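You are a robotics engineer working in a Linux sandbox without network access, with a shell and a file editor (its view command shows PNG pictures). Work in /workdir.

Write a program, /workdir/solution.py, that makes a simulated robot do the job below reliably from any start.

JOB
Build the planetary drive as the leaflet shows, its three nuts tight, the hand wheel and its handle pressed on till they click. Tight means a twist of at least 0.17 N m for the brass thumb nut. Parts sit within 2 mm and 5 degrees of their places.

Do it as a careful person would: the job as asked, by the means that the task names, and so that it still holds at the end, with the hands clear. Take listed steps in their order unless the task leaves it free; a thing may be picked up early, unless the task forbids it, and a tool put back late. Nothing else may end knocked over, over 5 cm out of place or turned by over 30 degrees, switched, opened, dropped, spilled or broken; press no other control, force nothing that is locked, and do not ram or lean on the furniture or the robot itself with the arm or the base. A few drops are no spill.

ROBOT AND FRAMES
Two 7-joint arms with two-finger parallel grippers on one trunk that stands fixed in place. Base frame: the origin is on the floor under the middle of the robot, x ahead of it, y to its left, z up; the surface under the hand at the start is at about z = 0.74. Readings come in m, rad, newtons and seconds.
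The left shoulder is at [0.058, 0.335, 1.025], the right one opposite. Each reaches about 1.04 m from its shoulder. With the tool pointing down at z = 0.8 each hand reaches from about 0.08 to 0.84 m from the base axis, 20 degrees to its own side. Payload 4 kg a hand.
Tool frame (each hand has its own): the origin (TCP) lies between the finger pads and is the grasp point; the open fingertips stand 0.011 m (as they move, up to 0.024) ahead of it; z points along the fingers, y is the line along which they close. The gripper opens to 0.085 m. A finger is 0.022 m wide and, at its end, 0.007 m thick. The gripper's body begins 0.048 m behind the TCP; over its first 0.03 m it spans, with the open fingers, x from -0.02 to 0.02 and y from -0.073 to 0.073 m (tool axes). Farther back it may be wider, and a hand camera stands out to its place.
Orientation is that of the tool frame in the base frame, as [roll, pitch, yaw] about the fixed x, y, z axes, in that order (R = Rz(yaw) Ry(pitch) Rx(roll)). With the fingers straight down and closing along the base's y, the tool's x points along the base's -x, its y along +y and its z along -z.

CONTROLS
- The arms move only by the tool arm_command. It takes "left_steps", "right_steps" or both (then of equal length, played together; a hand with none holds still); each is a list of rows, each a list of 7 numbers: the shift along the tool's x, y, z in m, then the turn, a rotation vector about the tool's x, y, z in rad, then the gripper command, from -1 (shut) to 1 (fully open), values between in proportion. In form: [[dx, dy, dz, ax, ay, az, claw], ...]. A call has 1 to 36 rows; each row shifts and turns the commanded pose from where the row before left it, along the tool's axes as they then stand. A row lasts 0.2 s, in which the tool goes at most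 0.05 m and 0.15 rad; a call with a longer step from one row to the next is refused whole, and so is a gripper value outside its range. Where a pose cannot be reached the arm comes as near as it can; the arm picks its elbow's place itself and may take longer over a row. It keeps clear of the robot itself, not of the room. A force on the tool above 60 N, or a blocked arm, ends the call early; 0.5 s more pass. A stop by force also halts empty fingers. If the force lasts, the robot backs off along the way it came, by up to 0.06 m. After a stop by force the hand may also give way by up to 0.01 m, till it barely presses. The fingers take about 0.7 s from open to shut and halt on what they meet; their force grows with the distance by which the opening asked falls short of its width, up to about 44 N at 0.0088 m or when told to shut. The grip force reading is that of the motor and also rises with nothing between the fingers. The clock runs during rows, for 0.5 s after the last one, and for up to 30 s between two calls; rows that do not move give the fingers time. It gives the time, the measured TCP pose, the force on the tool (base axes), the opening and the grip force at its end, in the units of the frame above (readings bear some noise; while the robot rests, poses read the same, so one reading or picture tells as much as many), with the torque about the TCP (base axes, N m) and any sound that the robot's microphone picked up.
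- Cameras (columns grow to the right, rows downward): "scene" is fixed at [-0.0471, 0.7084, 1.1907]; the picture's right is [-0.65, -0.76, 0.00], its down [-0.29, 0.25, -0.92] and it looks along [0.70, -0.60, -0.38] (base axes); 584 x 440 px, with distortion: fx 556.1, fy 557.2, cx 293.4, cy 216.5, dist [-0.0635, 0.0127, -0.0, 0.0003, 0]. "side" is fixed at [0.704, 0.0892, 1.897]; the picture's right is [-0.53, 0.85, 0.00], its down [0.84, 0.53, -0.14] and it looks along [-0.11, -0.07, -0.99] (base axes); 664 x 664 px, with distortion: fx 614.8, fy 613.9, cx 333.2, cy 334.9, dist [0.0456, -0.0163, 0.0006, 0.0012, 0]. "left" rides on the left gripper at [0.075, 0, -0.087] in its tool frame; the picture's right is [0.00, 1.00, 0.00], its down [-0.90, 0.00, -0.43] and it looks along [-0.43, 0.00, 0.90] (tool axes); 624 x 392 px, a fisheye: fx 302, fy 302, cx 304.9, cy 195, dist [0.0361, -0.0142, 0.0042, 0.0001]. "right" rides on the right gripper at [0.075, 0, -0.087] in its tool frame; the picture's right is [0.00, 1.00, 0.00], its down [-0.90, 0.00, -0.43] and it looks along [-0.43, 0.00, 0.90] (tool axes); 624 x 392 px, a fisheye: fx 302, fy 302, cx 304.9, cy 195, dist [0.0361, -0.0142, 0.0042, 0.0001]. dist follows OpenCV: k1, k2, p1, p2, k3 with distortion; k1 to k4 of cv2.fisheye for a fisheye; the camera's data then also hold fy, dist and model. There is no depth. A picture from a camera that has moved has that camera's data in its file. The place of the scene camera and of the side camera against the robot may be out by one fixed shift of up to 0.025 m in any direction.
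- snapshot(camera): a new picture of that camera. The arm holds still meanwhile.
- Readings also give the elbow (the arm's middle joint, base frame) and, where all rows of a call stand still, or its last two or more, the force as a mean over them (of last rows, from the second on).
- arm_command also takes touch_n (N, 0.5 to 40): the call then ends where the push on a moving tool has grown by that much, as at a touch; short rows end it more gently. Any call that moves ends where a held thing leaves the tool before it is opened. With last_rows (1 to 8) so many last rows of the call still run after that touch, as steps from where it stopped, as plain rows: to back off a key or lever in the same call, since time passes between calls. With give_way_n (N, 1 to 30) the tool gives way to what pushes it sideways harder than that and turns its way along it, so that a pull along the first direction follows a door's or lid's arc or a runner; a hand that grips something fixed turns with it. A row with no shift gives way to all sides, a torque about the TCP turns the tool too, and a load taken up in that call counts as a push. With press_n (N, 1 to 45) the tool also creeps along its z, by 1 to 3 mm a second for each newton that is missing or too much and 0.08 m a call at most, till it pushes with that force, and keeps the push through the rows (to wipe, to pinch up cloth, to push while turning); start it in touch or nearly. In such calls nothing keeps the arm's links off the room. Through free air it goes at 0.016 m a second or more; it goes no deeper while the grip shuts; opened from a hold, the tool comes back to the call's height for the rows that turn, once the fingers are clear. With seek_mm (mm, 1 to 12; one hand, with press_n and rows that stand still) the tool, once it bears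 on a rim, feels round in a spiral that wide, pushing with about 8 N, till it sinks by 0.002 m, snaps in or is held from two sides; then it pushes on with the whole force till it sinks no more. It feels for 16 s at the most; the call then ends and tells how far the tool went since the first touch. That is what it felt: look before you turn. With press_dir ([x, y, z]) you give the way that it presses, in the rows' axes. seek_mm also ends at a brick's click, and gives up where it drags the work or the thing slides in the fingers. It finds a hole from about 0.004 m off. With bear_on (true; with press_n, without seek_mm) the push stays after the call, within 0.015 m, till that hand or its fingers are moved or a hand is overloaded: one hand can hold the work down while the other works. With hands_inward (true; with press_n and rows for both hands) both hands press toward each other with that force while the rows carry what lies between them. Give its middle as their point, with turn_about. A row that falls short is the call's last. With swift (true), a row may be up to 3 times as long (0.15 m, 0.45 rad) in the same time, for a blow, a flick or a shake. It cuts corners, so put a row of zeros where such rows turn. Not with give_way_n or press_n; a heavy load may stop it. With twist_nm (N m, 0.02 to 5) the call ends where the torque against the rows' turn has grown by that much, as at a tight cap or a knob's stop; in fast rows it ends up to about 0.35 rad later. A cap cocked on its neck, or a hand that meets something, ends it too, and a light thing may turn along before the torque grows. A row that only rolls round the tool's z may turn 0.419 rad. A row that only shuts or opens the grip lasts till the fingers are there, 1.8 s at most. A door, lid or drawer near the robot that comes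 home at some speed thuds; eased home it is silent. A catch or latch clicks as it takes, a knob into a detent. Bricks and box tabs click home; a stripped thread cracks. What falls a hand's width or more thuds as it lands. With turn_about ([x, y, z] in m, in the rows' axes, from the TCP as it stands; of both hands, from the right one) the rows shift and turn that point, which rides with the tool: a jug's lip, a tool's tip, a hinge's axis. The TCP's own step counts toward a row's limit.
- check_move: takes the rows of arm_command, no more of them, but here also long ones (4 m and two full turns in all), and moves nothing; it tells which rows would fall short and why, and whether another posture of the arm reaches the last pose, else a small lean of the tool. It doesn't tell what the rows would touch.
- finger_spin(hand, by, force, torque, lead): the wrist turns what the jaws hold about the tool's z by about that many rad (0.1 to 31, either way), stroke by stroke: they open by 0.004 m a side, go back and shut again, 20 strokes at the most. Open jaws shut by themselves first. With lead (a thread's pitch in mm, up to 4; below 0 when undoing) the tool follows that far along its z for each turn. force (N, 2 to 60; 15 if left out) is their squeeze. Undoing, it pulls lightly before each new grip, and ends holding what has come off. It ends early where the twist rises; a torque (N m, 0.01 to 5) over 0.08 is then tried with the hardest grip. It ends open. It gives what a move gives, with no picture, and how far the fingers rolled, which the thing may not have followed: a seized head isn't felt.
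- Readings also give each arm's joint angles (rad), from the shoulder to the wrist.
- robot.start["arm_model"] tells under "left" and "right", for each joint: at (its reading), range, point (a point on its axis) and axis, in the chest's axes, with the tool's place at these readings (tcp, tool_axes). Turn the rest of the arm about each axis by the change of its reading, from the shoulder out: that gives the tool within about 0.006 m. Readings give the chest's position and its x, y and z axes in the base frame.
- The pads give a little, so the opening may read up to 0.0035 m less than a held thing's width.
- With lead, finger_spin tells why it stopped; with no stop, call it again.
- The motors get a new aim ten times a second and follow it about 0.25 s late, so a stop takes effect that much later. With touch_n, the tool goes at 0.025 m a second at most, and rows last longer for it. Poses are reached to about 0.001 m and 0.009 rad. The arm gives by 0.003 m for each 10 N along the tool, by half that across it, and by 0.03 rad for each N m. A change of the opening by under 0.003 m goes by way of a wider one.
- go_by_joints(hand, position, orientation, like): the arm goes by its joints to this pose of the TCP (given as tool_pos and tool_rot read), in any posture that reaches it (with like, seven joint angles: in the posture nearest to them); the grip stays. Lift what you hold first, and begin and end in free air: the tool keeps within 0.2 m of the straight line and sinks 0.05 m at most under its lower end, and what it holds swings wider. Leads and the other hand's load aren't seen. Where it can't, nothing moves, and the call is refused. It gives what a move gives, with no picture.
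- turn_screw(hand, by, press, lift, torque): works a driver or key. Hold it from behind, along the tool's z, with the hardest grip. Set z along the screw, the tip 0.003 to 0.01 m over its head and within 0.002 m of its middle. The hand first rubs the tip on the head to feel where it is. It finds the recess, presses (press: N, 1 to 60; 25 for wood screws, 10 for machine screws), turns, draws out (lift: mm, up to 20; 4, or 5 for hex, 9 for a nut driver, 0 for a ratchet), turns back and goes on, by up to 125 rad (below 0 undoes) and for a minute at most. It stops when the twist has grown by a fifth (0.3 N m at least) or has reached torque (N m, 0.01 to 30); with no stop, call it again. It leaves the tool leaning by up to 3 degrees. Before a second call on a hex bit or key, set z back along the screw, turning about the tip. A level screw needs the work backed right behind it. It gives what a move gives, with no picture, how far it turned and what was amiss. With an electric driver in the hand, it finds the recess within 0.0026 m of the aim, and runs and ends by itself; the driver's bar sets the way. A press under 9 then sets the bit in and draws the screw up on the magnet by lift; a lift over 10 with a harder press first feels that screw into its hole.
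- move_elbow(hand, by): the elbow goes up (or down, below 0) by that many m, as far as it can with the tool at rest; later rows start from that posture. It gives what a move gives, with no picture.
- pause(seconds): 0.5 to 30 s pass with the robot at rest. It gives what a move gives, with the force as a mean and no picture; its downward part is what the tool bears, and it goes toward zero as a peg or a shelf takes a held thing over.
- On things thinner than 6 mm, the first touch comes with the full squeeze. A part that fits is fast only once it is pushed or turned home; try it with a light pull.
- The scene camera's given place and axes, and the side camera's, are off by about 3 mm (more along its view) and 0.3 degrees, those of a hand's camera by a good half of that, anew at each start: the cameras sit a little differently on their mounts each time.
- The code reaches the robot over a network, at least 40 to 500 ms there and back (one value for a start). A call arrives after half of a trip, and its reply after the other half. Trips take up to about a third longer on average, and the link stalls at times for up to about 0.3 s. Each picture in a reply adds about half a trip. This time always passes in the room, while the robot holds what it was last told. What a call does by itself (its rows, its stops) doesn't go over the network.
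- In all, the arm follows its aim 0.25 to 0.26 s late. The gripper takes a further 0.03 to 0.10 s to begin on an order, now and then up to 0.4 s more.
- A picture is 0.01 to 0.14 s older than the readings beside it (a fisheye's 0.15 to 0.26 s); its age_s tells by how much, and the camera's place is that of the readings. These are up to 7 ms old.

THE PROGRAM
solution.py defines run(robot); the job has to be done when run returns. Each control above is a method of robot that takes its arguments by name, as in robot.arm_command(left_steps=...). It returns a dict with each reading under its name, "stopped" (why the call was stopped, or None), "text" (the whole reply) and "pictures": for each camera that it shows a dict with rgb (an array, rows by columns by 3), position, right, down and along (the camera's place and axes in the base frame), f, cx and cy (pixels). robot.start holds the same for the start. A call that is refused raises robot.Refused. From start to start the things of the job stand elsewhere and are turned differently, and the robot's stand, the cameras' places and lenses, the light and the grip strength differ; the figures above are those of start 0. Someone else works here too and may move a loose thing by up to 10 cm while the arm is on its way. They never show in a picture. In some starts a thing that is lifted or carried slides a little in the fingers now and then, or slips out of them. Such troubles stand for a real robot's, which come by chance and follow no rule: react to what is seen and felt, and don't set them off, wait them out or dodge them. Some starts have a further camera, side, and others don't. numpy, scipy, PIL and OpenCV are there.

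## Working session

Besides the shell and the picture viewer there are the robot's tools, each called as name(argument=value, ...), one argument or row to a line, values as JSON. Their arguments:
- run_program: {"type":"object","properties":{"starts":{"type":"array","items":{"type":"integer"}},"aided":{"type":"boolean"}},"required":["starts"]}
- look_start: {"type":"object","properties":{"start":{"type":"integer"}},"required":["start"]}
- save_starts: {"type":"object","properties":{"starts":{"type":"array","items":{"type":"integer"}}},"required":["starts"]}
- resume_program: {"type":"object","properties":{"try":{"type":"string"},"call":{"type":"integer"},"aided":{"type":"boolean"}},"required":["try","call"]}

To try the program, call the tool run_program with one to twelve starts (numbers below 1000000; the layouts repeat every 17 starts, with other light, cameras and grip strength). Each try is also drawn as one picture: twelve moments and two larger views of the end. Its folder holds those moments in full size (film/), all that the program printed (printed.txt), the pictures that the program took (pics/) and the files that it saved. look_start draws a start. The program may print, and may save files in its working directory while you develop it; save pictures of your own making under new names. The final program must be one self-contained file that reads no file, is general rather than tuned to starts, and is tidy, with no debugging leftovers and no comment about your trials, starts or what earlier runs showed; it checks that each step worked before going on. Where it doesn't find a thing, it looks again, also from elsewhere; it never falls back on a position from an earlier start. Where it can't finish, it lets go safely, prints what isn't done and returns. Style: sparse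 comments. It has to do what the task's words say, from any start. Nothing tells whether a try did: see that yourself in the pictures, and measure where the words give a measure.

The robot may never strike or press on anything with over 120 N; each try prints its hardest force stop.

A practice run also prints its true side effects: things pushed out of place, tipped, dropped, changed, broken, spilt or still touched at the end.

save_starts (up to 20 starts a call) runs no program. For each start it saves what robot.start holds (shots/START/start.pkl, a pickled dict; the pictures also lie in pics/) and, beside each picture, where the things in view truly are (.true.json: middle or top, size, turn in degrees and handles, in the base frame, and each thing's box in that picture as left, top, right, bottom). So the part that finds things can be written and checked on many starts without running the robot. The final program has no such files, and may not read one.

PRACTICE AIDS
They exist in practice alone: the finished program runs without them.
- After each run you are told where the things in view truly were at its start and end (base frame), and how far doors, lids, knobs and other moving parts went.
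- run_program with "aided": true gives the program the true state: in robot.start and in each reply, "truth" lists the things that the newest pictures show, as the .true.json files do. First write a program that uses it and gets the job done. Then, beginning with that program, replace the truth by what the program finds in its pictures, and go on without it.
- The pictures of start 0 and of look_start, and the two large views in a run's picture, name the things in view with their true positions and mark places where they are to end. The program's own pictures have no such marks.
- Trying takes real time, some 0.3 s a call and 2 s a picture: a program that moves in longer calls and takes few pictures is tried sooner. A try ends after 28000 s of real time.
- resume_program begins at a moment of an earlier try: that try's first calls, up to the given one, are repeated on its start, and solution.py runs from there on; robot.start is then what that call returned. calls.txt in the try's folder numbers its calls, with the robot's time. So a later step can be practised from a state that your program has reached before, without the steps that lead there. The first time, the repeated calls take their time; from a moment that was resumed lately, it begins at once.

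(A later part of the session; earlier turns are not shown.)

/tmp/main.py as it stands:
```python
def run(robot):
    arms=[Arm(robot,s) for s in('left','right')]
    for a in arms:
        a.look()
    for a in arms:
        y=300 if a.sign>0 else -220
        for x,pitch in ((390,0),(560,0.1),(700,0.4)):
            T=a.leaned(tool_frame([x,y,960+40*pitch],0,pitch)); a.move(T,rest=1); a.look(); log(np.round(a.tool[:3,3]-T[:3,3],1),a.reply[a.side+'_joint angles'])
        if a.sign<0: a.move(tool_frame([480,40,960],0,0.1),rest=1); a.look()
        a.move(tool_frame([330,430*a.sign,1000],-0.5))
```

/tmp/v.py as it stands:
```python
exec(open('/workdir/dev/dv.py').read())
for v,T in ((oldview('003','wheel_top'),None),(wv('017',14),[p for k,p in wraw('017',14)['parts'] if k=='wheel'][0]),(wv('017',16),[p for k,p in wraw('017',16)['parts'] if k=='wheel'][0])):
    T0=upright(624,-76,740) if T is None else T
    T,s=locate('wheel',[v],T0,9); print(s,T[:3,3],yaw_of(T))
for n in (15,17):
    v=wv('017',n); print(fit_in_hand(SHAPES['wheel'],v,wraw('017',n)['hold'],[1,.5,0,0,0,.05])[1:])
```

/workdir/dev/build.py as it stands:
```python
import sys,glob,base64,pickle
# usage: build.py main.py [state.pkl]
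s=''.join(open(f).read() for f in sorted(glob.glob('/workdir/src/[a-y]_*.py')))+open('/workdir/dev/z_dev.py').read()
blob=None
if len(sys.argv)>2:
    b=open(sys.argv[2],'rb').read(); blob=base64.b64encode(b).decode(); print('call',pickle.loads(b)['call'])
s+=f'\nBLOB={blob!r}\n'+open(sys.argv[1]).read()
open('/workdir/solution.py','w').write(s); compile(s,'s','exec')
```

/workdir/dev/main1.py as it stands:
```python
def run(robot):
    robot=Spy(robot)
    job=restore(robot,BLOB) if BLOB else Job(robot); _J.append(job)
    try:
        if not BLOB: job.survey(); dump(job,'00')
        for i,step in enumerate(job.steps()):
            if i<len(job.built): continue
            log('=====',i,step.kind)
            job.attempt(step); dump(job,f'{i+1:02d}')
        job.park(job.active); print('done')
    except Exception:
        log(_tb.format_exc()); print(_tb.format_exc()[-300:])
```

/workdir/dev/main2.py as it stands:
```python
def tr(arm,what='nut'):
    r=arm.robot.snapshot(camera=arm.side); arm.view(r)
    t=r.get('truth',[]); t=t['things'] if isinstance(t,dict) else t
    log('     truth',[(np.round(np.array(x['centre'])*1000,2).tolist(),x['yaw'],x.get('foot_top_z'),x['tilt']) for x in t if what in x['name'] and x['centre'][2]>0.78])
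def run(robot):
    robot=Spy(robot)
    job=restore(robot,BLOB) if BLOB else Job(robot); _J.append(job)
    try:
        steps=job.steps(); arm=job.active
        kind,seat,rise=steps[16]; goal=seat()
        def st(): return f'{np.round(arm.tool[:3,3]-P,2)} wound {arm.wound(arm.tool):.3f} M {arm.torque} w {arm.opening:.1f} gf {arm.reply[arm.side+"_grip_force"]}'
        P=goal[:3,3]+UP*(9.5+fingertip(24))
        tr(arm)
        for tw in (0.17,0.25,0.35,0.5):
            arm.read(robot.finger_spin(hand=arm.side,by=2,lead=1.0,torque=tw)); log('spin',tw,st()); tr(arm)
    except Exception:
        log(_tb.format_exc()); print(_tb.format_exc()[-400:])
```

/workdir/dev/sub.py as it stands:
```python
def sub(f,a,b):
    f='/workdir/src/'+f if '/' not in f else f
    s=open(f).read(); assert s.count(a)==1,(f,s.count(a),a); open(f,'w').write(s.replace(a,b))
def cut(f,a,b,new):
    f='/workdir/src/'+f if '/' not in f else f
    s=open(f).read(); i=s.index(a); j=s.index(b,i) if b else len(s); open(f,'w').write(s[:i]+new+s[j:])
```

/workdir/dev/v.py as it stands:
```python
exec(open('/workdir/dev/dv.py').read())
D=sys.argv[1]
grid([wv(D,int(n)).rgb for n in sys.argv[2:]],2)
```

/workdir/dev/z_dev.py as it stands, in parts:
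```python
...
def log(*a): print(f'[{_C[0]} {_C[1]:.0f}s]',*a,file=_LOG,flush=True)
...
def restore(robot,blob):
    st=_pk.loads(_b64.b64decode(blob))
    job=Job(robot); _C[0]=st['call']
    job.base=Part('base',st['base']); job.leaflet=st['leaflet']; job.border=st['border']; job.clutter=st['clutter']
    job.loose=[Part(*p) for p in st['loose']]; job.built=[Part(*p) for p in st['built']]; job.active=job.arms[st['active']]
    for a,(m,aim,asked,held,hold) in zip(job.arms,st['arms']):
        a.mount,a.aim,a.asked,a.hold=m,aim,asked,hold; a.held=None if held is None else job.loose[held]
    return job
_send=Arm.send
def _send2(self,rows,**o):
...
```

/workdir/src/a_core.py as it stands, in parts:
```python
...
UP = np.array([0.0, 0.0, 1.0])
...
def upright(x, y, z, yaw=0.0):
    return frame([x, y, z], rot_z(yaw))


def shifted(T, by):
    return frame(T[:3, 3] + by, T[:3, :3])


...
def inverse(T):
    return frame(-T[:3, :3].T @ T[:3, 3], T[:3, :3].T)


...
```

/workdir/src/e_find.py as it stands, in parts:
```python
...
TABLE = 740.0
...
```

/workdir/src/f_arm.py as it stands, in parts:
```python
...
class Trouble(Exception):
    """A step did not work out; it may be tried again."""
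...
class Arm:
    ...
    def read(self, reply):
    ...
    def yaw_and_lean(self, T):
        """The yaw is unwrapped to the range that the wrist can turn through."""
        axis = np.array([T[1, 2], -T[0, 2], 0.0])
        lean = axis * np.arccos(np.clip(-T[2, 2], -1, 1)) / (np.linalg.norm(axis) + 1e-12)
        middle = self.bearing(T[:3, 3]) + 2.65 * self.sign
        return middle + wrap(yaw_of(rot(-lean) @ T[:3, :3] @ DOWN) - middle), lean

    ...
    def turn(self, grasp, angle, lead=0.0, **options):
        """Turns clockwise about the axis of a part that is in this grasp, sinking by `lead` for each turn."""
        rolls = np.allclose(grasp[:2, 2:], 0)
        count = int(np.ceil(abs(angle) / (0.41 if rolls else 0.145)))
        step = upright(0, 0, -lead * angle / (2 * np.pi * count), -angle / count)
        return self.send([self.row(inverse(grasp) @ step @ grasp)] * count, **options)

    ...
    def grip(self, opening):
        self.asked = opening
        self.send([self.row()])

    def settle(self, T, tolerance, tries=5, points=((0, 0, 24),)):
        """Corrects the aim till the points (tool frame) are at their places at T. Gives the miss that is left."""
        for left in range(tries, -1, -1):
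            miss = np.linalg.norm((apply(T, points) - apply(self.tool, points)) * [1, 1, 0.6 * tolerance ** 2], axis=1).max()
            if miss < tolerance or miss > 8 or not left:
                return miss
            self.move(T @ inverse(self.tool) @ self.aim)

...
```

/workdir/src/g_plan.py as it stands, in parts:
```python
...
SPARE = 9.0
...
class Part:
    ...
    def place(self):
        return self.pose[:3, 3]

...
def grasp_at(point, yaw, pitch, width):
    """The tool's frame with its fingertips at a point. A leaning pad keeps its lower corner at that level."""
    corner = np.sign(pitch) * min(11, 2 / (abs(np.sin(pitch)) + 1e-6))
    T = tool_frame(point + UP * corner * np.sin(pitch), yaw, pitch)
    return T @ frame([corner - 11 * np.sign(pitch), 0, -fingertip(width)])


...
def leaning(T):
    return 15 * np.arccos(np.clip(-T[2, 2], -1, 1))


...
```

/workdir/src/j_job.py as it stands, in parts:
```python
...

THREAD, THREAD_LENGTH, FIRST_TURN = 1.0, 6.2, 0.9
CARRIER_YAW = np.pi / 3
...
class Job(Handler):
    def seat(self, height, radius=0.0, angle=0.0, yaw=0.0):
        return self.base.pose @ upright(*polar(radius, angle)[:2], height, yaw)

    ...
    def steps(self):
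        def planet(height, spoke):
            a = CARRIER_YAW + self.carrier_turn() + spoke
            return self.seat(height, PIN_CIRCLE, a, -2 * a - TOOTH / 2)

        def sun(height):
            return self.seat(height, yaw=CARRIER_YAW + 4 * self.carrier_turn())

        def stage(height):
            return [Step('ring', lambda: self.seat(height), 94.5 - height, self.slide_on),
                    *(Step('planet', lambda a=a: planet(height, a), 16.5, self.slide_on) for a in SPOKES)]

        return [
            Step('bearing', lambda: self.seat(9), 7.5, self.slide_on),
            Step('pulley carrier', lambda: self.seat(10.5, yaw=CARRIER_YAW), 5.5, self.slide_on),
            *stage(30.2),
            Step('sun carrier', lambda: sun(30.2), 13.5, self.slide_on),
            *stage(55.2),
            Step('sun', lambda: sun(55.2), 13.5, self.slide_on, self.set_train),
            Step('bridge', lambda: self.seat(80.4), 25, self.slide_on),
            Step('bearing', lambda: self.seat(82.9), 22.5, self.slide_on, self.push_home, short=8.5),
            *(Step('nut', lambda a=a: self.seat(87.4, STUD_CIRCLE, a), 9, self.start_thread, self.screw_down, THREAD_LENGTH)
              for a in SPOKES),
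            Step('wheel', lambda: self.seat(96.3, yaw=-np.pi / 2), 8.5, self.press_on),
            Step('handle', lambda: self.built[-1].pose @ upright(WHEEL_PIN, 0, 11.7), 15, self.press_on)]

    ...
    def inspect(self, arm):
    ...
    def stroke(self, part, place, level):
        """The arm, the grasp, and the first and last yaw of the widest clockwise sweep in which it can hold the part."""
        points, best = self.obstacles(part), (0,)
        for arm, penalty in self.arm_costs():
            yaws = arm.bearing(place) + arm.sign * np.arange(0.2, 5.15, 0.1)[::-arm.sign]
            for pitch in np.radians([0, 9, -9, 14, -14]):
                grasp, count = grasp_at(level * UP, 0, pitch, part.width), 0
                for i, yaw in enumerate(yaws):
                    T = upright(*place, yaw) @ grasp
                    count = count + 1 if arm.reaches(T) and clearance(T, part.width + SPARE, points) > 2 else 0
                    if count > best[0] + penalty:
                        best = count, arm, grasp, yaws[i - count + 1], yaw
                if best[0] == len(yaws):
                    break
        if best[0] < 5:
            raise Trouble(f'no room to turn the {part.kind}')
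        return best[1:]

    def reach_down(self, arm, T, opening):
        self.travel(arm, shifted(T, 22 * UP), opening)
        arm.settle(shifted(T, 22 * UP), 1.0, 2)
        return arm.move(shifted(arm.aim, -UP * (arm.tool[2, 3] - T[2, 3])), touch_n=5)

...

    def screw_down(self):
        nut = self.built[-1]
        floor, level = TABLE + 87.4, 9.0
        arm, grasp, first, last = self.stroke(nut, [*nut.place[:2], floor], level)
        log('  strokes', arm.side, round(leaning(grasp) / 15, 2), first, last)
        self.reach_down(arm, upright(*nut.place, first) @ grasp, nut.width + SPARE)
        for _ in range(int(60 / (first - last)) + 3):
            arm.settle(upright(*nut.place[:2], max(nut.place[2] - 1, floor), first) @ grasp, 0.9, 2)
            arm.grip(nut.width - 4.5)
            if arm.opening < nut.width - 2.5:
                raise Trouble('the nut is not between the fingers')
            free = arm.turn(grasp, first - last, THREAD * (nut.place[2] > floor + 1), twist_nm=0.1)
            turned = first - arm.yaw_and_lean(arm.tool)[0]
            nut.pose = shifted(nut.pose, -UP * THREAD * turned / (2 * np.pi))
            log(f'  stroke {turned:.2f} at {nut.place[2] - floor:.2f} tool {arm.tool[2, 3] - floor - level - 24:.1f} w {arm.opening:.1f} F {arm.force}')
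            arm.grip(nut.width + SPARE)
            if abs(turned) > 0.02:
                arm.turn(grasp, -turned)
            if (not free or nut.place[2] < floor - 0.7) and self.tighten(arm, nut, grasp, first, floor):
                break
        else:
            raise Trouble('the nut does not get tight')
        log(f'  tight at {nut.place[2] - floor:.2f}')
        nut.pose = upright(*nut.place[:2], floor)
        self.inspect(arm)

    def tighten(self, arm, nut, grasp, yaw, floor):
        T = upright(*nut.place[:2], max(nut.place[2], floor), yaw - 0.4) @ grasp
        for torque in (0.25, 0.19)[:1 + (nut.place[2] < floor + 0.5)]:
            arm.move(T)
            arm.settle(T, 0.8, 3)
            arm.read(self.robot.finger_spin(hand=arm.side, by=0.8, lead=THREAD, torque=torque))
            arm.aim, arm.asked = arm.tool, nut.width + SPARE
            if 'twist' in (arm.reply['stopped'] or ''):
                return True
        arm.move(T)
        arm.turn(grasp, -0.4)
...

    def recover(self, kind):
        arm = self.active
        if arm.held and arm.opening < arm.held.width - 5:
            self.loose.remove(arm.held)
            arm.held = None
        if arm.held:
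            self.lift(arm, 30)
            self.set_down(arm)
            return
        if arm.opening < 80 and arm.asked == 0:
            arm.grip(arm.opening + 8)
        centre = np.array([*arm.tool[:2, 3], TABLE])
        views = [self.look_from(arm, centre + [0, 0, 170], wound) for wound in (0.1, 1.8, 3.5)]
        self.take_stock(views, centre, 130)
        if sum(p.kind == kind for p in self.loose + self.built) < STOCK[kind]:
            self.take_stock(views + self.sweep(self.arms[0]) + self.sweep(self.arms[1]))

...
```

```bash
cd /workdir
python - <<'E'
exec(open('dev/sub.py').read())
sub('f_arm.py',"def settle(self, T, tolerance, tries=5, points=((0, 0, 24),)):","def settle(self, T, tolerance, tries=5, points=((0, 0, 24),), height=2.5):")
sub('f_arm.py',"[1, 1, 0.6 * tolerance ** 2]","[1, 1, tolerance / height]")
sub('j_job.py',"grasp, count = grasp_at(level * UP, 0, pitch, part.width), 0","grasp, count = grasp_at((level - 7 * abs(pitch)) * UP, 0, pitch, part.width), 0")
cut('j_job.py',"    def screw_down(self):","    def recover(",'''    def screw_down(self):
        nut, floor = self.built[-1], TABLE + NUT_SEAT
        arm, grasp, first, last = self.stroke(nut, [*nut.place[:2], floor], 9.0)
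        log('  strokes', arm.side, round(leaning(grasp) / 15, 2), first, last)

        def poise(yaw):
            if abs(arm.yaw_and_lean(arm.aim)[0] - yaw) > 0.02:
                arm.turn(grasp, arm.yaw_and_lean(arm.aim)[0] - yaw)
            arm.settle(upright(*nut.place[:2], max(nut.place[2] - 1, floor), yaw) @ grasp, 1.0, 4, height=1.2)

        def tighten(torque):
            poise((first + last) / 2 + 0.2)
            arm.read(self.robot.finger_spin(hand=arm.side, by=0.8, lead=THREAD, torque=torque))
            arm.aim, arm.asked = arm.tool, nut.width + SPARE
            return 'twist' in (arm.reply['stopped'] or '')

        self.reach_down(arm, upright(*nut.place, first) @ grasp, nut.width + SPARE)
        for _ in range(int(50 / (first - last)) + 3):
            poise(first)
            arm.grip(nut.width - 4.5)
            if arm.opening < nut.width - 2.5:
                raise Trouble('the nut is not between the fingers')
            free = arm.turn(grasp, first - last, THREAD * (nut.place[2] > floor + 1.5), twist_nm=0.1)
            nut.pose = shifted(nut.pose, UP * THREAD * (arm.yaw_and_lean(arm.tool)[0] - first) / (2 * np.pi))
            log(f'  stroke at {nut.place[2] - floor:.2f} tool {(arm.tool @ inverse(grasp))[2, 3] - floor:.1f} w {arm.opening:.1f} F {arm.force}')
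            arm.grip(nut.width + SPARE)
            left = nut.place[2] - floor
            if (not free or left < -0.5) and (tighten(0.25) or left < 0.3 and tighten(0.2)):
                break
        else:
            raise Trouble('the nut does not get tight')
        log(f'  tight at {left:.2f}')
        nut.pose = upright(*nut.place[:2], floor)
        self.inspect(arm)

''')
sub('j_job.py',"THREAD, THREAD_LENGTH, FIRST_TURN = 1.0, 6.2, 0.9","NUT_SEAT, THREAD, THREAD_LENGTH, FIRST_TURN = 87.4, 1.0, 6.2, 0.9")
sub('j_job.py',"self.seat(87.4, STUD","self.seat(NUT_SEAT, STUD")
sub('dev/z_dev.py',"    return job\n","""        if np.linalg.norm(a.aim[:3,3]-a.tool[:3,3])>6: log('DIVERGED'); a.aim=a.tool
    return job
""")
s=open('dev/main1.py').read().replace("        for i,step","        n=job.built.pop(); n.pose=upright(574,12,740); job.loose.append(n)\n        for i,step")
open('dev/main2.py','w').write(s)
E
python dev/build.py dev/main2.py runs/017_start17/state_17.pkl
```

```text
call 599
```

resume_program(
  try="017_start17",
  call=599,
)

```text
start 17: the program ran to its end; ended at 1090 s after 2 calls; force stops 0; side effects: none; picture: runs/019_start17/film.png
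truly, at the start (base frame, m): ball bearing middle [0.509, -0.032, 0.744], turned 148.0 degrees; ball bearing middle [0.714, -0.407, 0.744], turned -123.0 degrees; pulley carrier middle [0.525, 0.461, 0.758], turned 170.0 degrees; sun carrier middle [0.763, -0.18, 0.761], turned 162.0 degrees; ring gear middle [0.53, 0.214, 0.752], turned -14.0 degrees; planet gear middle [0.553, -0.172, 0.749], turned 59.0 degrees; planet gear middle [0.497, 0.077, 0.749], turned 150.0 degrees; planet gear middle [0.507, -0.287, 0.749], turned 26.0 degrees; ring gear middle [0.726, 0.253, 0.752], turned -69.0 degrees; planet gear middle [0.559, 0.098, 0.749], turned -92.0 degrees; planet gear middle [0.794, 0.051, 0.749], turned 85.0 degrees; planet gear middle [0.568, -0.364, 0.749], turned -60.0 degrees; sun gear middle [0.636, -0.25, 0.765], turned -54.0 degrees; bearing bridge middle [0.66, 0.44, 0.746], turned 94.0 degrees; brass thumb nut middle [0.93, -0.317, 0.747], turned 83.0 degrees; brass thumb nut middle [0.84, -0.241, 0.747], turned -47.0 degrees
truly, at the end (base frame, m): ball bearing middle [0.665, 0.04, 0.827], turned -45.0 degrees; pulley carrier middle [0.669, 0.046, 0.769], turned 148.0 degrees; sun carrier middle [0.67, 0.045, 0.791], turned 138.0 degrees; ring gear middle [0.673, 0.04, 0.808], turned -90.0 degrees; planet gear middle [0.681, 0.065, 0.779], turned 50.0 degrees; planet gear middle [0.635, 0.041, 0.779], turned 171.0 degrees; planet gear middle [0.684, 0.062, 0.804], turned 66.0 degrees; ring gear middle [0.673, 0.04, 0.783], turned -90.0 degrees; planet gear middle [0.679, 0.013, 0.779], turned -129.0 degrees; planet gear middle [0.674, 0.011, 0.804], turned 67.0 degrees; planet gear middle [0.635, 0.046, 0.804], turned -113.0 degrees;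 sun gear middle [0.665, 0.04, 0.82], turned -43.0 degrees; bearing bridge middle [0.657, 0.026, 0.827], turned 150.0 degrees; brass thumb nut middle [0.574, 0.012, 0.747], turned 89.0 degrees; brass thumb nut middle [0.634, 0.094, 0.835], turned -37.0 degrees; brass thumb nut middle [0.727, 0.04, 0.835], turned -164.0 degrees
^^^^^^^^^^^^^^^^^^^
  File "solution.py", line 957, in travel
    self.go(arm, T, opening, rest)
    ~~~~~~~^^^^^^^^^^^^^^^^^^^^^^^
  File "solution.py", line 968, in go
    raise Trouble(f'the {arm.side} hand was stopped: {arm.reply["stopped"]}')
<run_path>.Trouble: the left hand was stopped: None
```

```bash
cd /workdir; grep -v -e ' \. ' -e 'hold [m][io]' runs/019_start17/log.txt | cut -c1-200
```

```text
[599 0s] DIVERGED
[599 0s] ===== 16 nut
[599 0s] direct [0.4]
[599 0s] pick nut left [574.  12. 740.] yaw 3.67 lean 0
[600 1080s] TROUBLE the left hand fell short
[601 1090s]    ! arm_command ['left hand out of reach, approached as far as the arm can: row 20 (row 20: joint 7 at its end (1 is at the shoulder); short by 0.006 m and 0.14 rad)']
[601 1090s] Traceback (most recent call last):
  File "solution.py", line 1444, in attempt
    self.fit(step)
    ~~~~~~~~^^^^^^
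  File "solution.py", line 1232, in fit
    arm = self.fetch(kind, target)
  File "solution.py", line 1094, in fetch
    self.pick(part, *choice)
    ~~~~~~~~~^^^^^^^^^^^^^^^
  File "solution.py", line 1108, in pick
    self.travel(arm, above, opening=85)
    ~~~~~~~~~~~^^^^^^^^^^^^^^^^^^^^^^^^
  File "solution.py", line 957, in travel
    self.go(arm, T, opening, rest)
    ~~~~~~~^^^^^^^^^^^^^^^^^^^^^^^
  File "solution.py", line 970, in go
    raise Trouble(f'the {arm.side} hand fell short')
<run_path>.Trouble: the left hand fell short

During handling of the above exception, another exception occurred:

Traceback (most recent call last):
  File "solution.py", line 1518, in run
    job.attempt(step); dump(job,f'{i+1:02d}')
    ~~~~~~~~~~~^^^^^^
  File "solution.py", line 1448, in attempt
    self.recover(step.kind)
    ~~~~~~~~~~~~^^^^^^^^^^^
  File "solution.py", line 1436, in recover
    views = [self.look_from(arm, centre + [0, 0, 170], wound) for wound in (0.1, 1.8, 3.5)]
             ~~~~~~~~~~~~~~^^^^^^^^^^^^^^^^^^^^^^^^^^^^^^^^^^
  File "solution.py", line 979, in look_from
    self.travel(arm, arm.facing(place, wound, pitch), opening=85)
    ~~~~~~~~~~~^^^^^^^^^^^^^^^^^^^^^^^^^^^^^^^^^^^^^^^^^^^^^^^^^^
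  File "solution.py", line 957, in travel
    self.go(arm, T, opening, rest)
    ~~~~~~~^^^^^^^^^^^^^^^^^^^^^^^
  File "solution.py", line 968, in go
    raise Trouble(f'the {arm.side} hand was stopped: {arm.reply["stopped"]}')
<run_path>.Trouble: the left hand was stopped: None
```

```bash
cd /workdir; python - <<'E'
exec(open('dev/sub.py').read())
sub('dev/z_dev.py',"if np.linalg.norm(a.aim[:3,3]-a.tool[:3,3])>6: log('DIVERGED');","if np.linalg.norm(a.aim[:3,3]-a.tool[:3,3])>6 or np.abs(a.aim-a.tool)[:3,:3].max()>0.03: log('DIVERGED',a.side,np.round(a.aim-a.tool,2)[:3].ravel());")
E
python dev/build.py dev/main2.py runs/017_start17/state_17.pkl
```

```text
call 599
```

resume_program(
  try="017_start17",
  call=599,
)

```text
start 17: the program ran to its end; ended at 1287 s after 113 calls; force stops 0; side effects: none; picture: runs/020_start17/film.png
truly, at the start (base frame, m): ball bearing middle [0.509, -0.032, 0.744], turned 148.0 degrees; ball bearing middle [0.714, -0.407, 0.744], turned -123.0 degrees; pulley carrier middle [0.525, 0.461, 0.758], turned 170.0 degrees; sun carrier middle [0.763, -0.18, 0.761], turned 162.0 degrees; ring gear middle [0.53, 0.214, 0.752], turned -14.0 degrees; planet gear middle [0.553, -0.172, 0.749], turned 59.0 degrees; planet gear middle [0.497, 0.077, 0.749], turned 150.0 degrees; planet gear middle [0.507, -0.287, 0.749], turned 26.0 degrees; ring gear middle [0.726, 0.253, 0.752], turned -69.0 degrees; planet gear middle [0.559, 0.098, 0.749], turned -92.0 degrees; planet gear middle [0.794, 0.051, 0.749], turned 85.0 degrees; planet gear middle [0.568, -0.364, 0.749], turned -60.0 degrees; sun gear middle [0.636, -0.25, 0.765], turned -54.0 degrees; bearing bridge middle [0.66, 0.44, 0.746], turned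 94.0 degrees; brass thumb nut middle [0.93, -0.317, 0.747], turned 83.0 degrees; brass thumb nut middle [0.84, -0.241, 0.747], turned -47.0 degrees
truly, at the end (base frame, m): ball bearing middle [0.666, 0.04, 0.827], turned -44.0 degrees; pulley carrier middle [0.669, 0.046, 0.769], turned 148.0 degrees; sun carrier middle [0.67, 0.046, 0.791], turned 138.0 degrees; ring gear middle [0.673, 0.04, 0.808], turned -90.0 degrees; planet gear middle [0.681, 0.065, 0.779], turned 51.0 degrees; planet gear middle [0.635, 0.041, 0.779], turned 171.0 degrees; planet gear middle [0.685, 0.062, 0.804], turned 67.0 degrees; ring gear middle [0.673, 0.04, 0.783], turned -90.0 degrees; planet gear middle [0.679, 0.014, 0.779], turned -129.0 degrees; planet gear middle [0.675, 0.011, 0.804], turned 66.0 degrees; planet gear middle [0.636, 0.046, 0.804], turned -113.0 degrees; sun gear middle [0.666, 0.04, 0.82], turned -42.0 degrees; bearing bridge middle [0.657, 0.026, 0.827], turned 150.0 degrees; brass thumb nut middle [0.634, -0.014, 0.835], turned 66.0 degrees; brass thumb nut middle [0.634, 0.094, 0.835], turned -37.0 degrees; brass thumb nut middle [0.727, 0.04, 0.835], turned 155.0 degrees
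done
```

```bash
cd /workdir; grep -v -e ' \. ' -e 'hold [m][io]' runs/020_start17/log.txt | cut -c1-200
```

```text
[599 0s] DIVERGED left [ 0.34  1.46  0.01 -0.5   1.46 -0.34  0.   -0.6   0.01 -0.    0.   -0.1 ]
[599 0s] DIVERGED right [  0.    -0.     0.03  -2.4    0.    -0.     0.01  -8.1   -0.01  -0.03  -0.   -13.  ]
[599 0s] ===== 16 nut
[599 0s] direct [0.9]
[599 0s] pick nut left [574.  12. 740.] yaw 3.4 lean 0
[601 1082s]    (look 1 left) [ 1.   1.1  1.   1.2 -0.9  1.3 -0.3]
[601 1082s]   seen [-0.1 -0.2  0. ] score 0.63 colour 1.00
[605 1087s]   gripped 23.5 err [-0.1 -0.1  0.5] F [-0.4  0.2 -0.1]
[608 1090s]    (look 2 left) [ 0.8  1.1  1.   0.7 -0.9  1.6 -0.5]
[608 1090s]   hold fixed [-0.19  0.3   0.  ] [-0.  0.  0.] score 0.54
[608 1090s]   hold free [-0.32  0.28  0.76] [ 0.   1.7 -0. ] score 0.60
[614 1096s]   over seat: yaw 3.40 lean 0 miss 1.49 [0.93 1.17 5.57] rot [-0.   0.   0.1] F [-0.5 -0.2 -0.5] w 23.5
[615 1097s]    ! arm_command ['stopped in row 1 (left hand): touch']
[615 1097s]   lowered [0.47 0.15 0.27] rot [ 0.1 -0.1 -0. ] F [-1.9 -0.8  0.5] w 23.5
[617 1100s]   turned [ 0.14 -0.27  0.07] rot [ -0.1   0.3 -51.3] F [-2.4 -1.8  1. ] w 23.5
[618 1101s]    ! arm_command ['stopped in row 1 (left hand): touch']
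[618 1101s]   pulled [ 0.08 -0.3   0.07] rot [ -0.2   0.3 -51.3] F [-1.8 -1.6 -0.7] w 23.5
[622 1105s]    (look 3 left) [ 0.8  1.1  0.8  0.7 -0.7  1.6  0.4]
[622 1105s]   built nut [ 0.05 -0.31  0.09] yaw 0.0 score 0.62
[622 1105s]   strokes left 0.0 4.555043779870564 -0.34495622012943744
[631 1122s]   stroke at 5.05 tool 4.4 w 23.3 F [-0.1 -0.1  0.6]
[636 1135s]   stroke at 4.27 tool 3.2 w 23.3 F [ 0.8 -4.6  1.3]
[641 1149s]   stroke at 3.49 tool 2.8 w 23.9 F [-1.7 -0.5 -0.8]
[647 1164s]   stroke at 2.71 tool 1.2 w 23.6 F [-3.6  1.3 -0.3]
[652 1177s]   stroke at 1.93 tool 1.1 w 23.6 F [2.6 0.9 2.3]
[657 1190s]   stroke at 1.15 tool 0.3 w 23.9 F [-0.9 -1.6  1.6]
[661 1202s]   stroke at 0.37 tool -0.8 w 23.5 F [ 1.8 -2.   0.4]
[665 1213s]    ! arm_command ['stopped in row 8 (left hand): the torque grew by the amount asked; the commanded pose is now the measured one']
[665 1213s]   stroke at -0.07 tool -0.8 w 23.3 F [ 0.5 -0.1 -0.2]
[670 1228s]    ! finger_spin ['fingers rolled: 0.175', 'strokes: 2', 'stopped: the twist at the wrist rose to the torque asked for']
[670 1228s]   tight at -0.07
[673 1232s]    (look 4 left) [ 0.5  1.  -0.1  0.7  0.   1.5  0.7]
[673 1232s]   built nut [ 0.03 -0.48  0.74] yaw 0.0 score 0.55
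[673 1232s] STATE 17 call 673
[673 1232s] ===== 17 wheel
[673 1232s] direct [0.4]
[673 1232s] pick wheel left [624. -76. 740.] yaw 2.12 lean 0
[675 1234s]    (look 5 left) [ 0.6  1.2 -0.   0.7  0.   1.3  0.4]
[675 1234s]   seen [ 0.2 -0.4  0. ] score 0.45 colour 1.00
[680 1240s]   gripped 53.3 err [ 0.7 -1.6 -1.1] F [-0.7 -0.5  0.2]
[683 1244s]    (look 6 left) [ 0.4  1.  -0.   0.7  0.   1.4  0.6]
[683 1244s]   hold fixed [0.27 0.24 0.  ] [-0.  -0.   0.4] score 0.35
[683 1244s]   hold free [0.09 0.28 0.16] [ 0.  -0.6  0.4] score 0.35
[689 1250s]   over seat: yaw 2.10 lean 0 miss 0.18 [ 0.04 -0.17 11.67] rot [-0.1  0.   0.1] F [-0.1  0.4 -0.6] w 53.3
[690 1251s]    ! arm_command ['heard: snap']
[690 1251s]   lowered [ 0.12 -0.37 -0.03] rot [-0.1 -0.2  0.1] F [-0.9  1.2 11.4] w 53.3
[694 1256s]    (look 7 left) [ 0.4  1.  -0.   0.6  0.   1.5  0.6]
[694 1256s]   built wheel [ 0.24 -0.41  0.95] yaw 0.1 score 0.37
[694 1256s] STATE 18 call 694
[694 1256s] ===== 18 handle
[694 1256s] direct [1.7]
[694 1256s] pick handle right [ 703. -104.  740.] yaw -4.45 lean 0
[697 1264s]    (look 8 right) [ 0.5  1.2  0.6  0.8 -0.5  1.3 -1.4]
[697 1264s]   seen [ 0.1 -0.   0. ] score 0.50 colour 1.00
[701 1270s]   gripped 18.8 err [ 0.6  1.7 -2.3] F [0.3 0.3 0.4]
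[704 1273s]    (look 9 right) [ 0.6  1.2  0.6  0.4 -0.5  1.7 -1.7]
[704 1273s]   hold fixed [ 0.34 -0.22  0.  ] [0. 0. 0.] score 0.44
[704 1273s]   hold free [ 0.38 -0.23 -0.12] [-0.  -0.2  0. ] score 0.44
[706 1275s]   over seat: yaw -4.45 lean 0 miss 0.20 [ 0.03 -0.15 17.37] rot [ 0. -0. -0.] F [ 0.2 -0.2 -0.5] w 18.8
[707 1278s]    ! arm_command ['heard: snap', 'stopped in row 1 (right hand): touch']
[707 1278s]   lowered [ 0.93 -0.75 -0.03] rot [ 0. -0. -0.] F [-1.1  0.1  1.3] w 18.8
[711 1282s]    (look 10 right) [ 0.6  1.2  0.6  0.3 -0.5  1.7 -1.7]
[711 1282s]   built handle [ 0.92 -0.65  0.41] yaw 0.0 score 0.59
[711 1282s] STATE 19 call 711
```

```bash
cd /workdir; python dev/v.py 020 4 6 7 10; python dev/build.py dev/main1.py; mkdir -p bak; cp -r src bak/src_020
```

```text
(no output)
```

View /tmp/a.png

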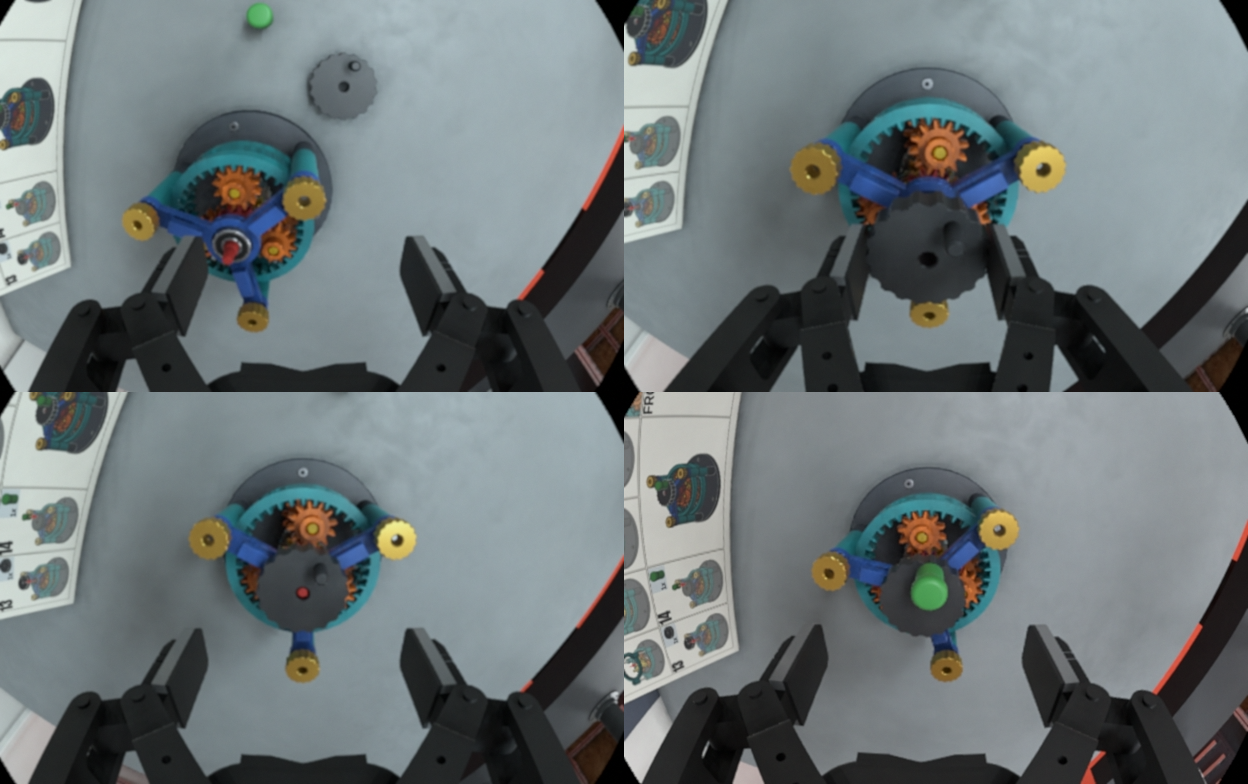

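run_program(
  starts=[48,42,36,35,39,43],
)

```text
start 48: the program ran to its end; ended at 1185 s after 590 calls; force stops 0; side effects: none; picture: runs/021_start48/film.png
truly, at the start (base frame, m): ball bearing middle [0.458, -0.113, 0.744], turned -45.0 degrees; ball bearing middle [0.671, -0.114, 0.744], turned -48.0 degrees; pulley carrier middle [0.543, 0.412, 0.758], turned 90.0 degrees; sun carrier middle [0.49, 0.059, 0.761], turned -21.0 degrees; ring gear middle [0.56, 0.199, 0.752], turned -8.0 degrees; planet gear middle [0.758, -0.251, 0.749], turned 132.0 degrees; planet gear middle [0.399, -0.156, 0.749], turned -157.0 degrees; planet gear middle [0.601, -0.366, 0.749], turned -132.0 degrees; ring gear middle [0.759, 0.199, 0.752], turned 19.0 degrees; planet gear middle [0.743, -0.184, 0.749], turned -17.0 degrees; planet gear middle [0.805, -0.005, 0.749], turned 65.0 degrees; planet gear middle [0.957, -0.285, 0.749], turned -134.0 degrees; sun gear middle [0.659, -0.445, 0.765], turned 10.0 degrees; bearing bridge middle [0.808, 0.375, 0.746], turned 0.0 degrees; brass thumb nut middle [0.847, -0.231, 0.747], turned -166.0 degrees; brass thumb nut middle [0.742, 0.065, 0.747], turned 12.0 degrees
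truly, at the end (base frame, m): ball bearing middle [0.665, -0.01, 0.753], turned -47.0 degrees; ball bearing middle [0.665, -0.009, 0.827], turned -42.0 degrees; pulley carrier middle [0.669, -0.016, 0.769], turned 30.0 degrees; sun carrier middle [0.669, -0.016, 0.791], turned 29.0 degrees; ring gear middle [0.66, -0.002, 0.808], turned 30.0 degrees; planet gear middle [0.68, 0.016, 0.804], turned -163.0 degrees; planet gear middle [0.68, 0.017, 0.779], turned -105.0 degrees; planet gear middle [0.68, -0.035, 0.779], turned -102.0 degrees; ring gear middle [0.661, -0.003, 0.783], turned 30.0 degrees; planet gear middle [0.635, -0.009, 0.779], turned 18.0 degrees; planet gear middle [0.635, -0.009, 0.804], turned 46.0 degrees; planet gear middle [0.68, -0.036, 0.804], turned -104.0 degrees; sun gear middle [0.665, -0.009, 0.82], turned 29.0 degrees; bearing bridge middle [0.657, 0.004, 0.827], turned 30.0 degrees; brass thumb nut middle [0.634, -0.063, 0.835], turned 171.0 degrees; brass thumb nut middle [0.634, 0.044, 0.835], turned -4.0 degrees
done

start 42: the program ran to its end; ended at 282 s after 149 calls; force stops 0; side effects: none; picture: runs/021_start42/film.png
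truly, at the start (base frame, m): ball bearing middle [0.584, -0.332, 0.744], turned 16.0 degrees; ball bearing middle [0.574, -0.069, 0.744], turned -28.0 degrees; pulley carrier middle [0.61, 0.496, 0.758], turned 173.0 degrees; sun carrier middle [0.795, 0.051, 0.761], turned 167.0 degrees; ring gear middle [0.586, 0.323, 0.752], turned 22.0 degrees; planet gear middle [0.764, -0.144, 0.749], turned 136.0 degrees; planet gear middle [0.46, -0.035, 0.749], turned -169.0 degrees; planet gear middle [0.915, -0.234, 0.749], turned 58.0 degrees; ring gear middle [0.771, 0.356, 0.752], turned 73.0 degrees; planet gear middle [0.425, -0.183, 0.749], turned 59.0 degrees; planet gear middle [0.848, 0.235, 0.749], turned -159.0 degrees; planet gear middle [0.771, -0.041, 0.749], turned 120.0 degrees; sun gear middle [0.659, -0.284, 0.765], turned 158.0 degrees; bearing bridge middle [0.84, 0.52, 0.746], turned -172.0 degrees; brass thumb nut middle [0.453, -0.118, 0.747], turned -3.0 degrees; brass thumb nut middle [0.564, 0.07, 0.747], turned 153.0 degrees
truly, at the end (base frame, m): ball bearing middle [0.584, -0.332, 0.744], turned 16.0 degrees; ball bearing middle [0.665, 0.14, 0.753], turned -30.0 degrees; pulley carrier middle [0.664, 0.15, 0.772], turned 138.0 degrees; sun carrier middle [0.795, 0.051, 0.761], turned 167.0 degrees; ring gear middle [0.661, 0.148, 0.783], turned 30.0 degrees; planet gear middle [0.764, -0.144, 0.749], turned 136.0 degrees; planet gear middle [0.676, 0.169, 0.782], turned -172.0 degrees; planet gear middle [0.915, -0.234, 0.749], turned 58.0 degrees; ring gear middle [0.771, 0.356, 0.752], turned 73.0 degrees; planet gear middle [0.637, 0.137, 0.782], turned -16.0 degrees; planet gear middle [0.848, 0.235, 0.749], turned -159.0 degrees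; planet gear middle [0.771, -0.041, 0.749], turned 120.0 degrees; sun gear middle [0.659, -0.284, 0.765], turned 158.0 degrees; bearing bridge middle [0.84, 0.52, 0.746], turned -172.0 degrees; brass thumb nut middle [0.453, -0.118, 0.747], turned -3.0 degrees; brass thumb nut middle [0.564, 0.07, 0.747], turned 153.0 degrees
~^^^^^^^^^^^^^^^^^^^^^^^^^^^^^^^^^^^^^^^^^^^^^^^^^^
  File "solution.py", line 957, in travel
    self.go(arm, T, opening, rest)
    ~~~~~~~^^^^^^^^^^^^^^^^^^^^^^^
  File "solution.py", line 970, in go
    raise Trouble(f'the {arm.side} hand fell short')
<run_path>.Trouble: the left hand fell short

start 36: the program ran to its end; ended at 1006 s after 596 calls; force stops 0; side effects: none; picture: runs/021_start36/film.png
truly, at the start (base frame, m): ball bearing middle [0.589, -0.197, 0.744], turned 8.0 degrees; ball bearing middle [0.733, -0.198, 0.744], turned -12.0 degrees; pulley carrier middle [0.625, 0.462, 0.758], turned 67.0 degrees; sun carrier middle [0.528, 0.057, 0.761], turned -144.0 degrees; ring gear middle [0.501, 0.265, 0.752], turned 156.0 degrees; planet gear middle [0.645, -0.141, 0.749], turned -173.0 degrees; planet gear middle [0.538, -0.025, 0.749], turned 86.0 degrees; planet gear middle [0.807, -0.026, 0.749], turned 60.0 degrees; ring gear middle [0.735, 0.264, 0.752], turned 74.0 degrees; planet gear middle [0.762, 0.089, 0.749], turned 151.0 degrees; planet gear middle [0.822, 0.085, 0.749], turned -78.0 degrees; planet gear middle [0.633, -0.061, 0.749], turned -55.0 degrees; sun gear middle [0.745, -0.123, 0.765], turned 4.0 degrees; bearing bridge middle [0.768, 0.427, 0.746], turned -93.0 degrees; brass thumb nut middle [0.929, -0.265, 0.747], turned -153.0 degrees; brass thumb nut middle [0.496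, -0.097, 0.747], turned 145.0 degrees
truly, at the end (base frame, m): ball bearing middle [0.665, 0.04, 0.827], turned 55.0 degrees; ball bearing middle [0.665, 0.041, 0.753], turned -12.0 degrees; pulley carrier middle [0.669, 0.034, 0.769], turned 28.0 degrees; sun carrier middle [0.658, 0.041, 0.791], turned -93.0 degrees; ring gear middle [0.661, 0.033, 0.783], turned 150.0 degrees; planet gear middle [0.68, 0.014, 0.779], turned 168.0 degrees; planet gear middle [0.635, 0.041, 0.779], turned 77.0 degrees; planet gear middle [0.679, 0.014, 0.804], turned -12.0 degrees; ring gear middle [0.661, 0.047, 0.808], turned 30.0 degrees; planet gear middle [0.681, 0.066, 0.779], turned 137.0 degrees; planet gear middle [0.635, 0.041, 0.804], turned -132.0 degrees; planet gear middle [0.681, 0.066, 0.804], turned -101.0 degrees; sun gear middle [0.665, 0.04, 0.82], turned 85.0 degrees; bearing bridge middle [0.681, 0.04, 0.827], turned -90.0 degrees; brass thumb nut middle [0.634, -0.013, 0.835], turned -173.0 degrees; brass thumb nut middle [0.727, 0.04, 0.835], turned 129.0 degrees
done

start 35: the program ran to its end; ended at 1032 s after 590 calls; force stops 0; side effects: none; picture: runs/021_start35/film.png
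truly, at the start (base frame, m): ball bearing middle [0.734, -0.114, 0.744], turned -53.0 degrees; ball bearing middle [0.31, -0.272, 0.744], turned -156.0 degrees; pulley carrier middle [0.513, 0.395, 0.758], turned 99.0 degrees; sun carrier middle [0.714, 0.002, 0.761], turned -137.0 degrees; ring gear middle [0.516, 0.198, 0.752], turned 117.0 degrees; planet gear middle [0.8, -0.314, 0.749], turned -35.0 degrees; planet gear middle [0.797, -0.072, 0.749], turned 168.0 degrees; planet gear middle [0.569, -0.217, 0.749], turned -111.0 degrees; ring gear middle [0.729, 0.186, 0.752], turned -102.0 degrees; planet gear middle [0.48, -0.018, 0.749], turned 116.0 degrees; planet gear middle [0.503, -0.163, 0.749], turned 71.0 degrees; planet gear middle [0.706, -0.393, 0.749], turned 117.0 degrees; sun gear middle [0.679, -0.144, 0.765], turned 158.0 degrees; bearing bridge middle [0.816, 0.367, 0.746], turned -72.0 degrees; brass thumb nut middle [0.375, -0.273, 0.747], turned 55.0 degrees; brass thumb nut middle [0.918, -0.31, 0.747], turned 64.0 degrees
truly, at the end (base frame, m): ball bearing middle [0.615, -0.01, 0.827], turned -42.0 degrees; ball bearing middle [0.615, -0.01, 0.753], turned -151.0 degrees; pulley carrier middle [0.619, -0.016, 0.769], turned 32.0 degrees; sun carrier middle [0.619, -0.003, 0.791], turned 152.0 degrees; ring gear middle [0.611, -0.017, 0.808], turned 150.0 degrees; planet gear middle [0.585, -0.01, 0.804], turned 133.0 degrees; planet gear middle [0.631, -0.035, 0.804], turned -168.0 degrees; planet gear middle [0.631, -0.035, 0.779], turned -106.0 degrees; ring gear middle [0.624, -0.01, 0.783], turned -90.0 degrees; planet gear middle [0.63, 0.017, 0.779], turned 104.0 degrees; planet gear middle [0.585, -0.01, 0.779], turned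 73.0 degrees; planet gear middle [0.629, 0.017, 0.804], turned 166.0 degrees; sun gear middle [0.615, -0.01, 0.82], turned 64.0 degrees; bearing bridge middle [0.631, -0.01, 0.827], turned -90.0 degrees; brass thumb nut middle [0.584, 0.044, 0.835], turned 87.0 degrees; brass thumb nut middle [0.584, -0.063, 0.835], turned 49.0 degrees
done

start 39: the program ran to its end; ended at 424 s after 199 calls; force stops 0; side effects: none; picture: runs/021_start39/film.png
truly, at the start (base frame, m): ball bearing middle [0.568, -0.121, 0.744], turned -93.0 degrees; ball bearing middle [0.412, -0.041, 0.744], turned -52.0 degrees; pulley carrier middle [0.407, 0.164, 0.758], turned 31.0 degrees; sun carrier middle [0.423, -0.257, 0.761], turned -152.0 degrees; ring gear middle [0.757, 0.362, 0.752], turned -1.0 degrees; planet gear middle [0.557, 0.158, 0.749], turned 178.0 degrees; planet gear middle [0.499, 0.069, 0.749], turned 104.0 degrees; planet gear middle [0.594, -0.397, 0.749], turned 25.0 degrees; ring gear middle [0.727, 0.163, 0.752], turned 83.0 degrees; planet gear middle [0.736, -0.045, 0.749], turned -28.0 degrees; planet gear middle [0.476, -0.096, 0.749], turned 134.0 degrees; planet gear middle [0.738, -0.165, 0.749], turned -59.0 degrees; sun gear middle [0.59, -0.313, 0.765], turned 14.0 degrees; bearing bridge middle [0.574, 0.34, 0.746], turned 33.0 degrees; brass thumb nut middle [0.792, -0.096, 0.747], turned 75.0 degrees; brass thumb nut middle [0.718, -0.307, 0.747], turned 78.0 degrees
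truly, at the end (base frame, m): ball bearing middle [0.615, -0.01, 0.753], turned -90.0 degrees; ball bearing middle [0.412, -0.041, 0.744], turned -52.0 degrees; pulley carrier middle [0.62, -0.016, 0.769], turned 32.0 degrees; sun carrier middle [0.448, 0.06, 0.761], turned -88.0 degrees; ring gear middle [0.757, 0.362, 0.752], turned -1.0 degrees; planet gear middle [0.63, 0.017, 0.779], turned 164.0 degrees; planet gear middle [0.586, -0.01, 0.779], turned 130.0 degrees; planet gear middle [0.594, -0.397, 0.749], turned 25.0 degrees; ring gear middle [0.611, -0.002, 0.783], turned 30.0 degrees; planet gear middle [0.736, -0.045, 0.749], turned -28.0 degrees; planet gear middle [0.631, -0.035, 0.779], turned 99.0 degrees; planet gear middle [0.738, -0.165, 0.749], turned -59.0 degrees; sun gear middle [0.59, -0.313, 0.765], turned 14.0 degrees; bearing bridge middle [0.574, 0.34, 0.746], turned 33.0 degrees; brass thumb nut middle [0.792, -0.096, 0.747], turned 75.0 degrees; brass thumb nut middle [0.718, -0.307, 0.747], turned 78.0 degrees
raceback (most recent call last):
  File "solution.py", line 1517, in run
    job.attempt(step); dump(job,f'{i+1:02d}')
    ~~~~~~~~~~~^^^^^^
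  File "solution.py", line 1450, in attempt
    raise Trouble(f'the {step.kind} could not be fitted')
<run_path>.Trouble: the sun carrier could not be fitted

start 43: the program ran to its end; ended at 532 s after 256 calls; force stops 0; side effects: none; picture: runs/021_start43/film.png
truly, at the start (base frame, m): ball bearing middle [0.769, -0.14, 0.744], turned -74.0 degrees; ball bearing middle [0.603, -0.252, 0.744], turned -77.0 degrees; pulley carrier middle [0.502, 0.489, 0.758], turned -51.0 degrees; sun carrier middle [0.638, -0.062, 0.761], turned -41.0 degrees; ring gear middle [0.419, 0.228, 0.752], turned 32.0 degrees; planet gear middle [0.478, 0.08, 0.749], turned -120.0 degrees; planet gear middle [0.673, -0.382, 0.749], turned -69.0 degrees; planet gear middle [0.573, -0.157, 0.749], turned -18.0 degrees; ring gear middle [0.691, 0.295, 0.752], turned 105.0 degrees; planet gear middle [0.751, -0.079, 0.749], turned 53.0 degrees; planet gear middle [0.76, -0.015, 0.749], turned 103.0 degrees; planet gear middle [0.721, -0.204, 0.749], turned -152.0 degrees; sun gear middle [0.516, -0.015, 0.765], turned -86.0 degrees; bearing bridge middle [0.755, 0.492, 0.746], turned -68.0 degrees; brass thumb nut middle [0.663, -0.167, 0.747], turned 4.0 degrees; brass thumb nut middle [0.422, 0.065, 0.747], turned -10.0 degrees
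truly, at the end (base frame, m): ball bearing middle [0.769, -0.14, 0.744], turned -74.0 degrees; ball bearing middle [0.615, 0.09, 0.753], turned -78.0 degrees; pulley carrier middle [0.608, 0.09, 0.769], turned -87.0 degrees; sun carrier middle [0.621, 0.085, 0.791], turned 45.0 degrees; ring gear middle [0.61, 0.097, 0.783], turned 30.0 degrees; planet gear middle [0.629, 0.117, 0.779], turned -140.0 degrees; planet gear middle [0.623, 0.119, 0.804], turned 48.0 degrees; planet gear middle [0.586, 0.089, 0.779], turned -23.0 degrees; ring gear middle [0.611, 0.082, 0.808], turned 150.0 degrees; planet gear middle [0.751, -0.079, 0.749], turned 53.0 degrees; planet gear middle [0.632, 0.065, 0.779], turned 95.0 degrees; planet gear middle [0.472, 0.138, 0.749], turned -174.0 degrees; sun gear middle [0.516, -0.015, 0.765], turned -86.0 degrees; bearing bridge middle [0.755, 0.492, 0.746], turned -68.0 degrees; brass thumb nut middle [0.663, -0.167, 0.747], turned 4.0 degrees; brass thumb nut middle [0.422, 0.065, 0.747], turned -10.0 degrees
Traceback (most recent call last):
  File "solution.py", line 1517, in run
    job.attempt(step); dump(job,f'{i+1:02d}')
    ~~~~~~~~~~~^^^^^^
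  File "solution.py", line 1450, in attempt
    raise Trouble(f'the {step.kind} could not be fitted')
<run_path>.Trouble: the planet could not be fitted
```

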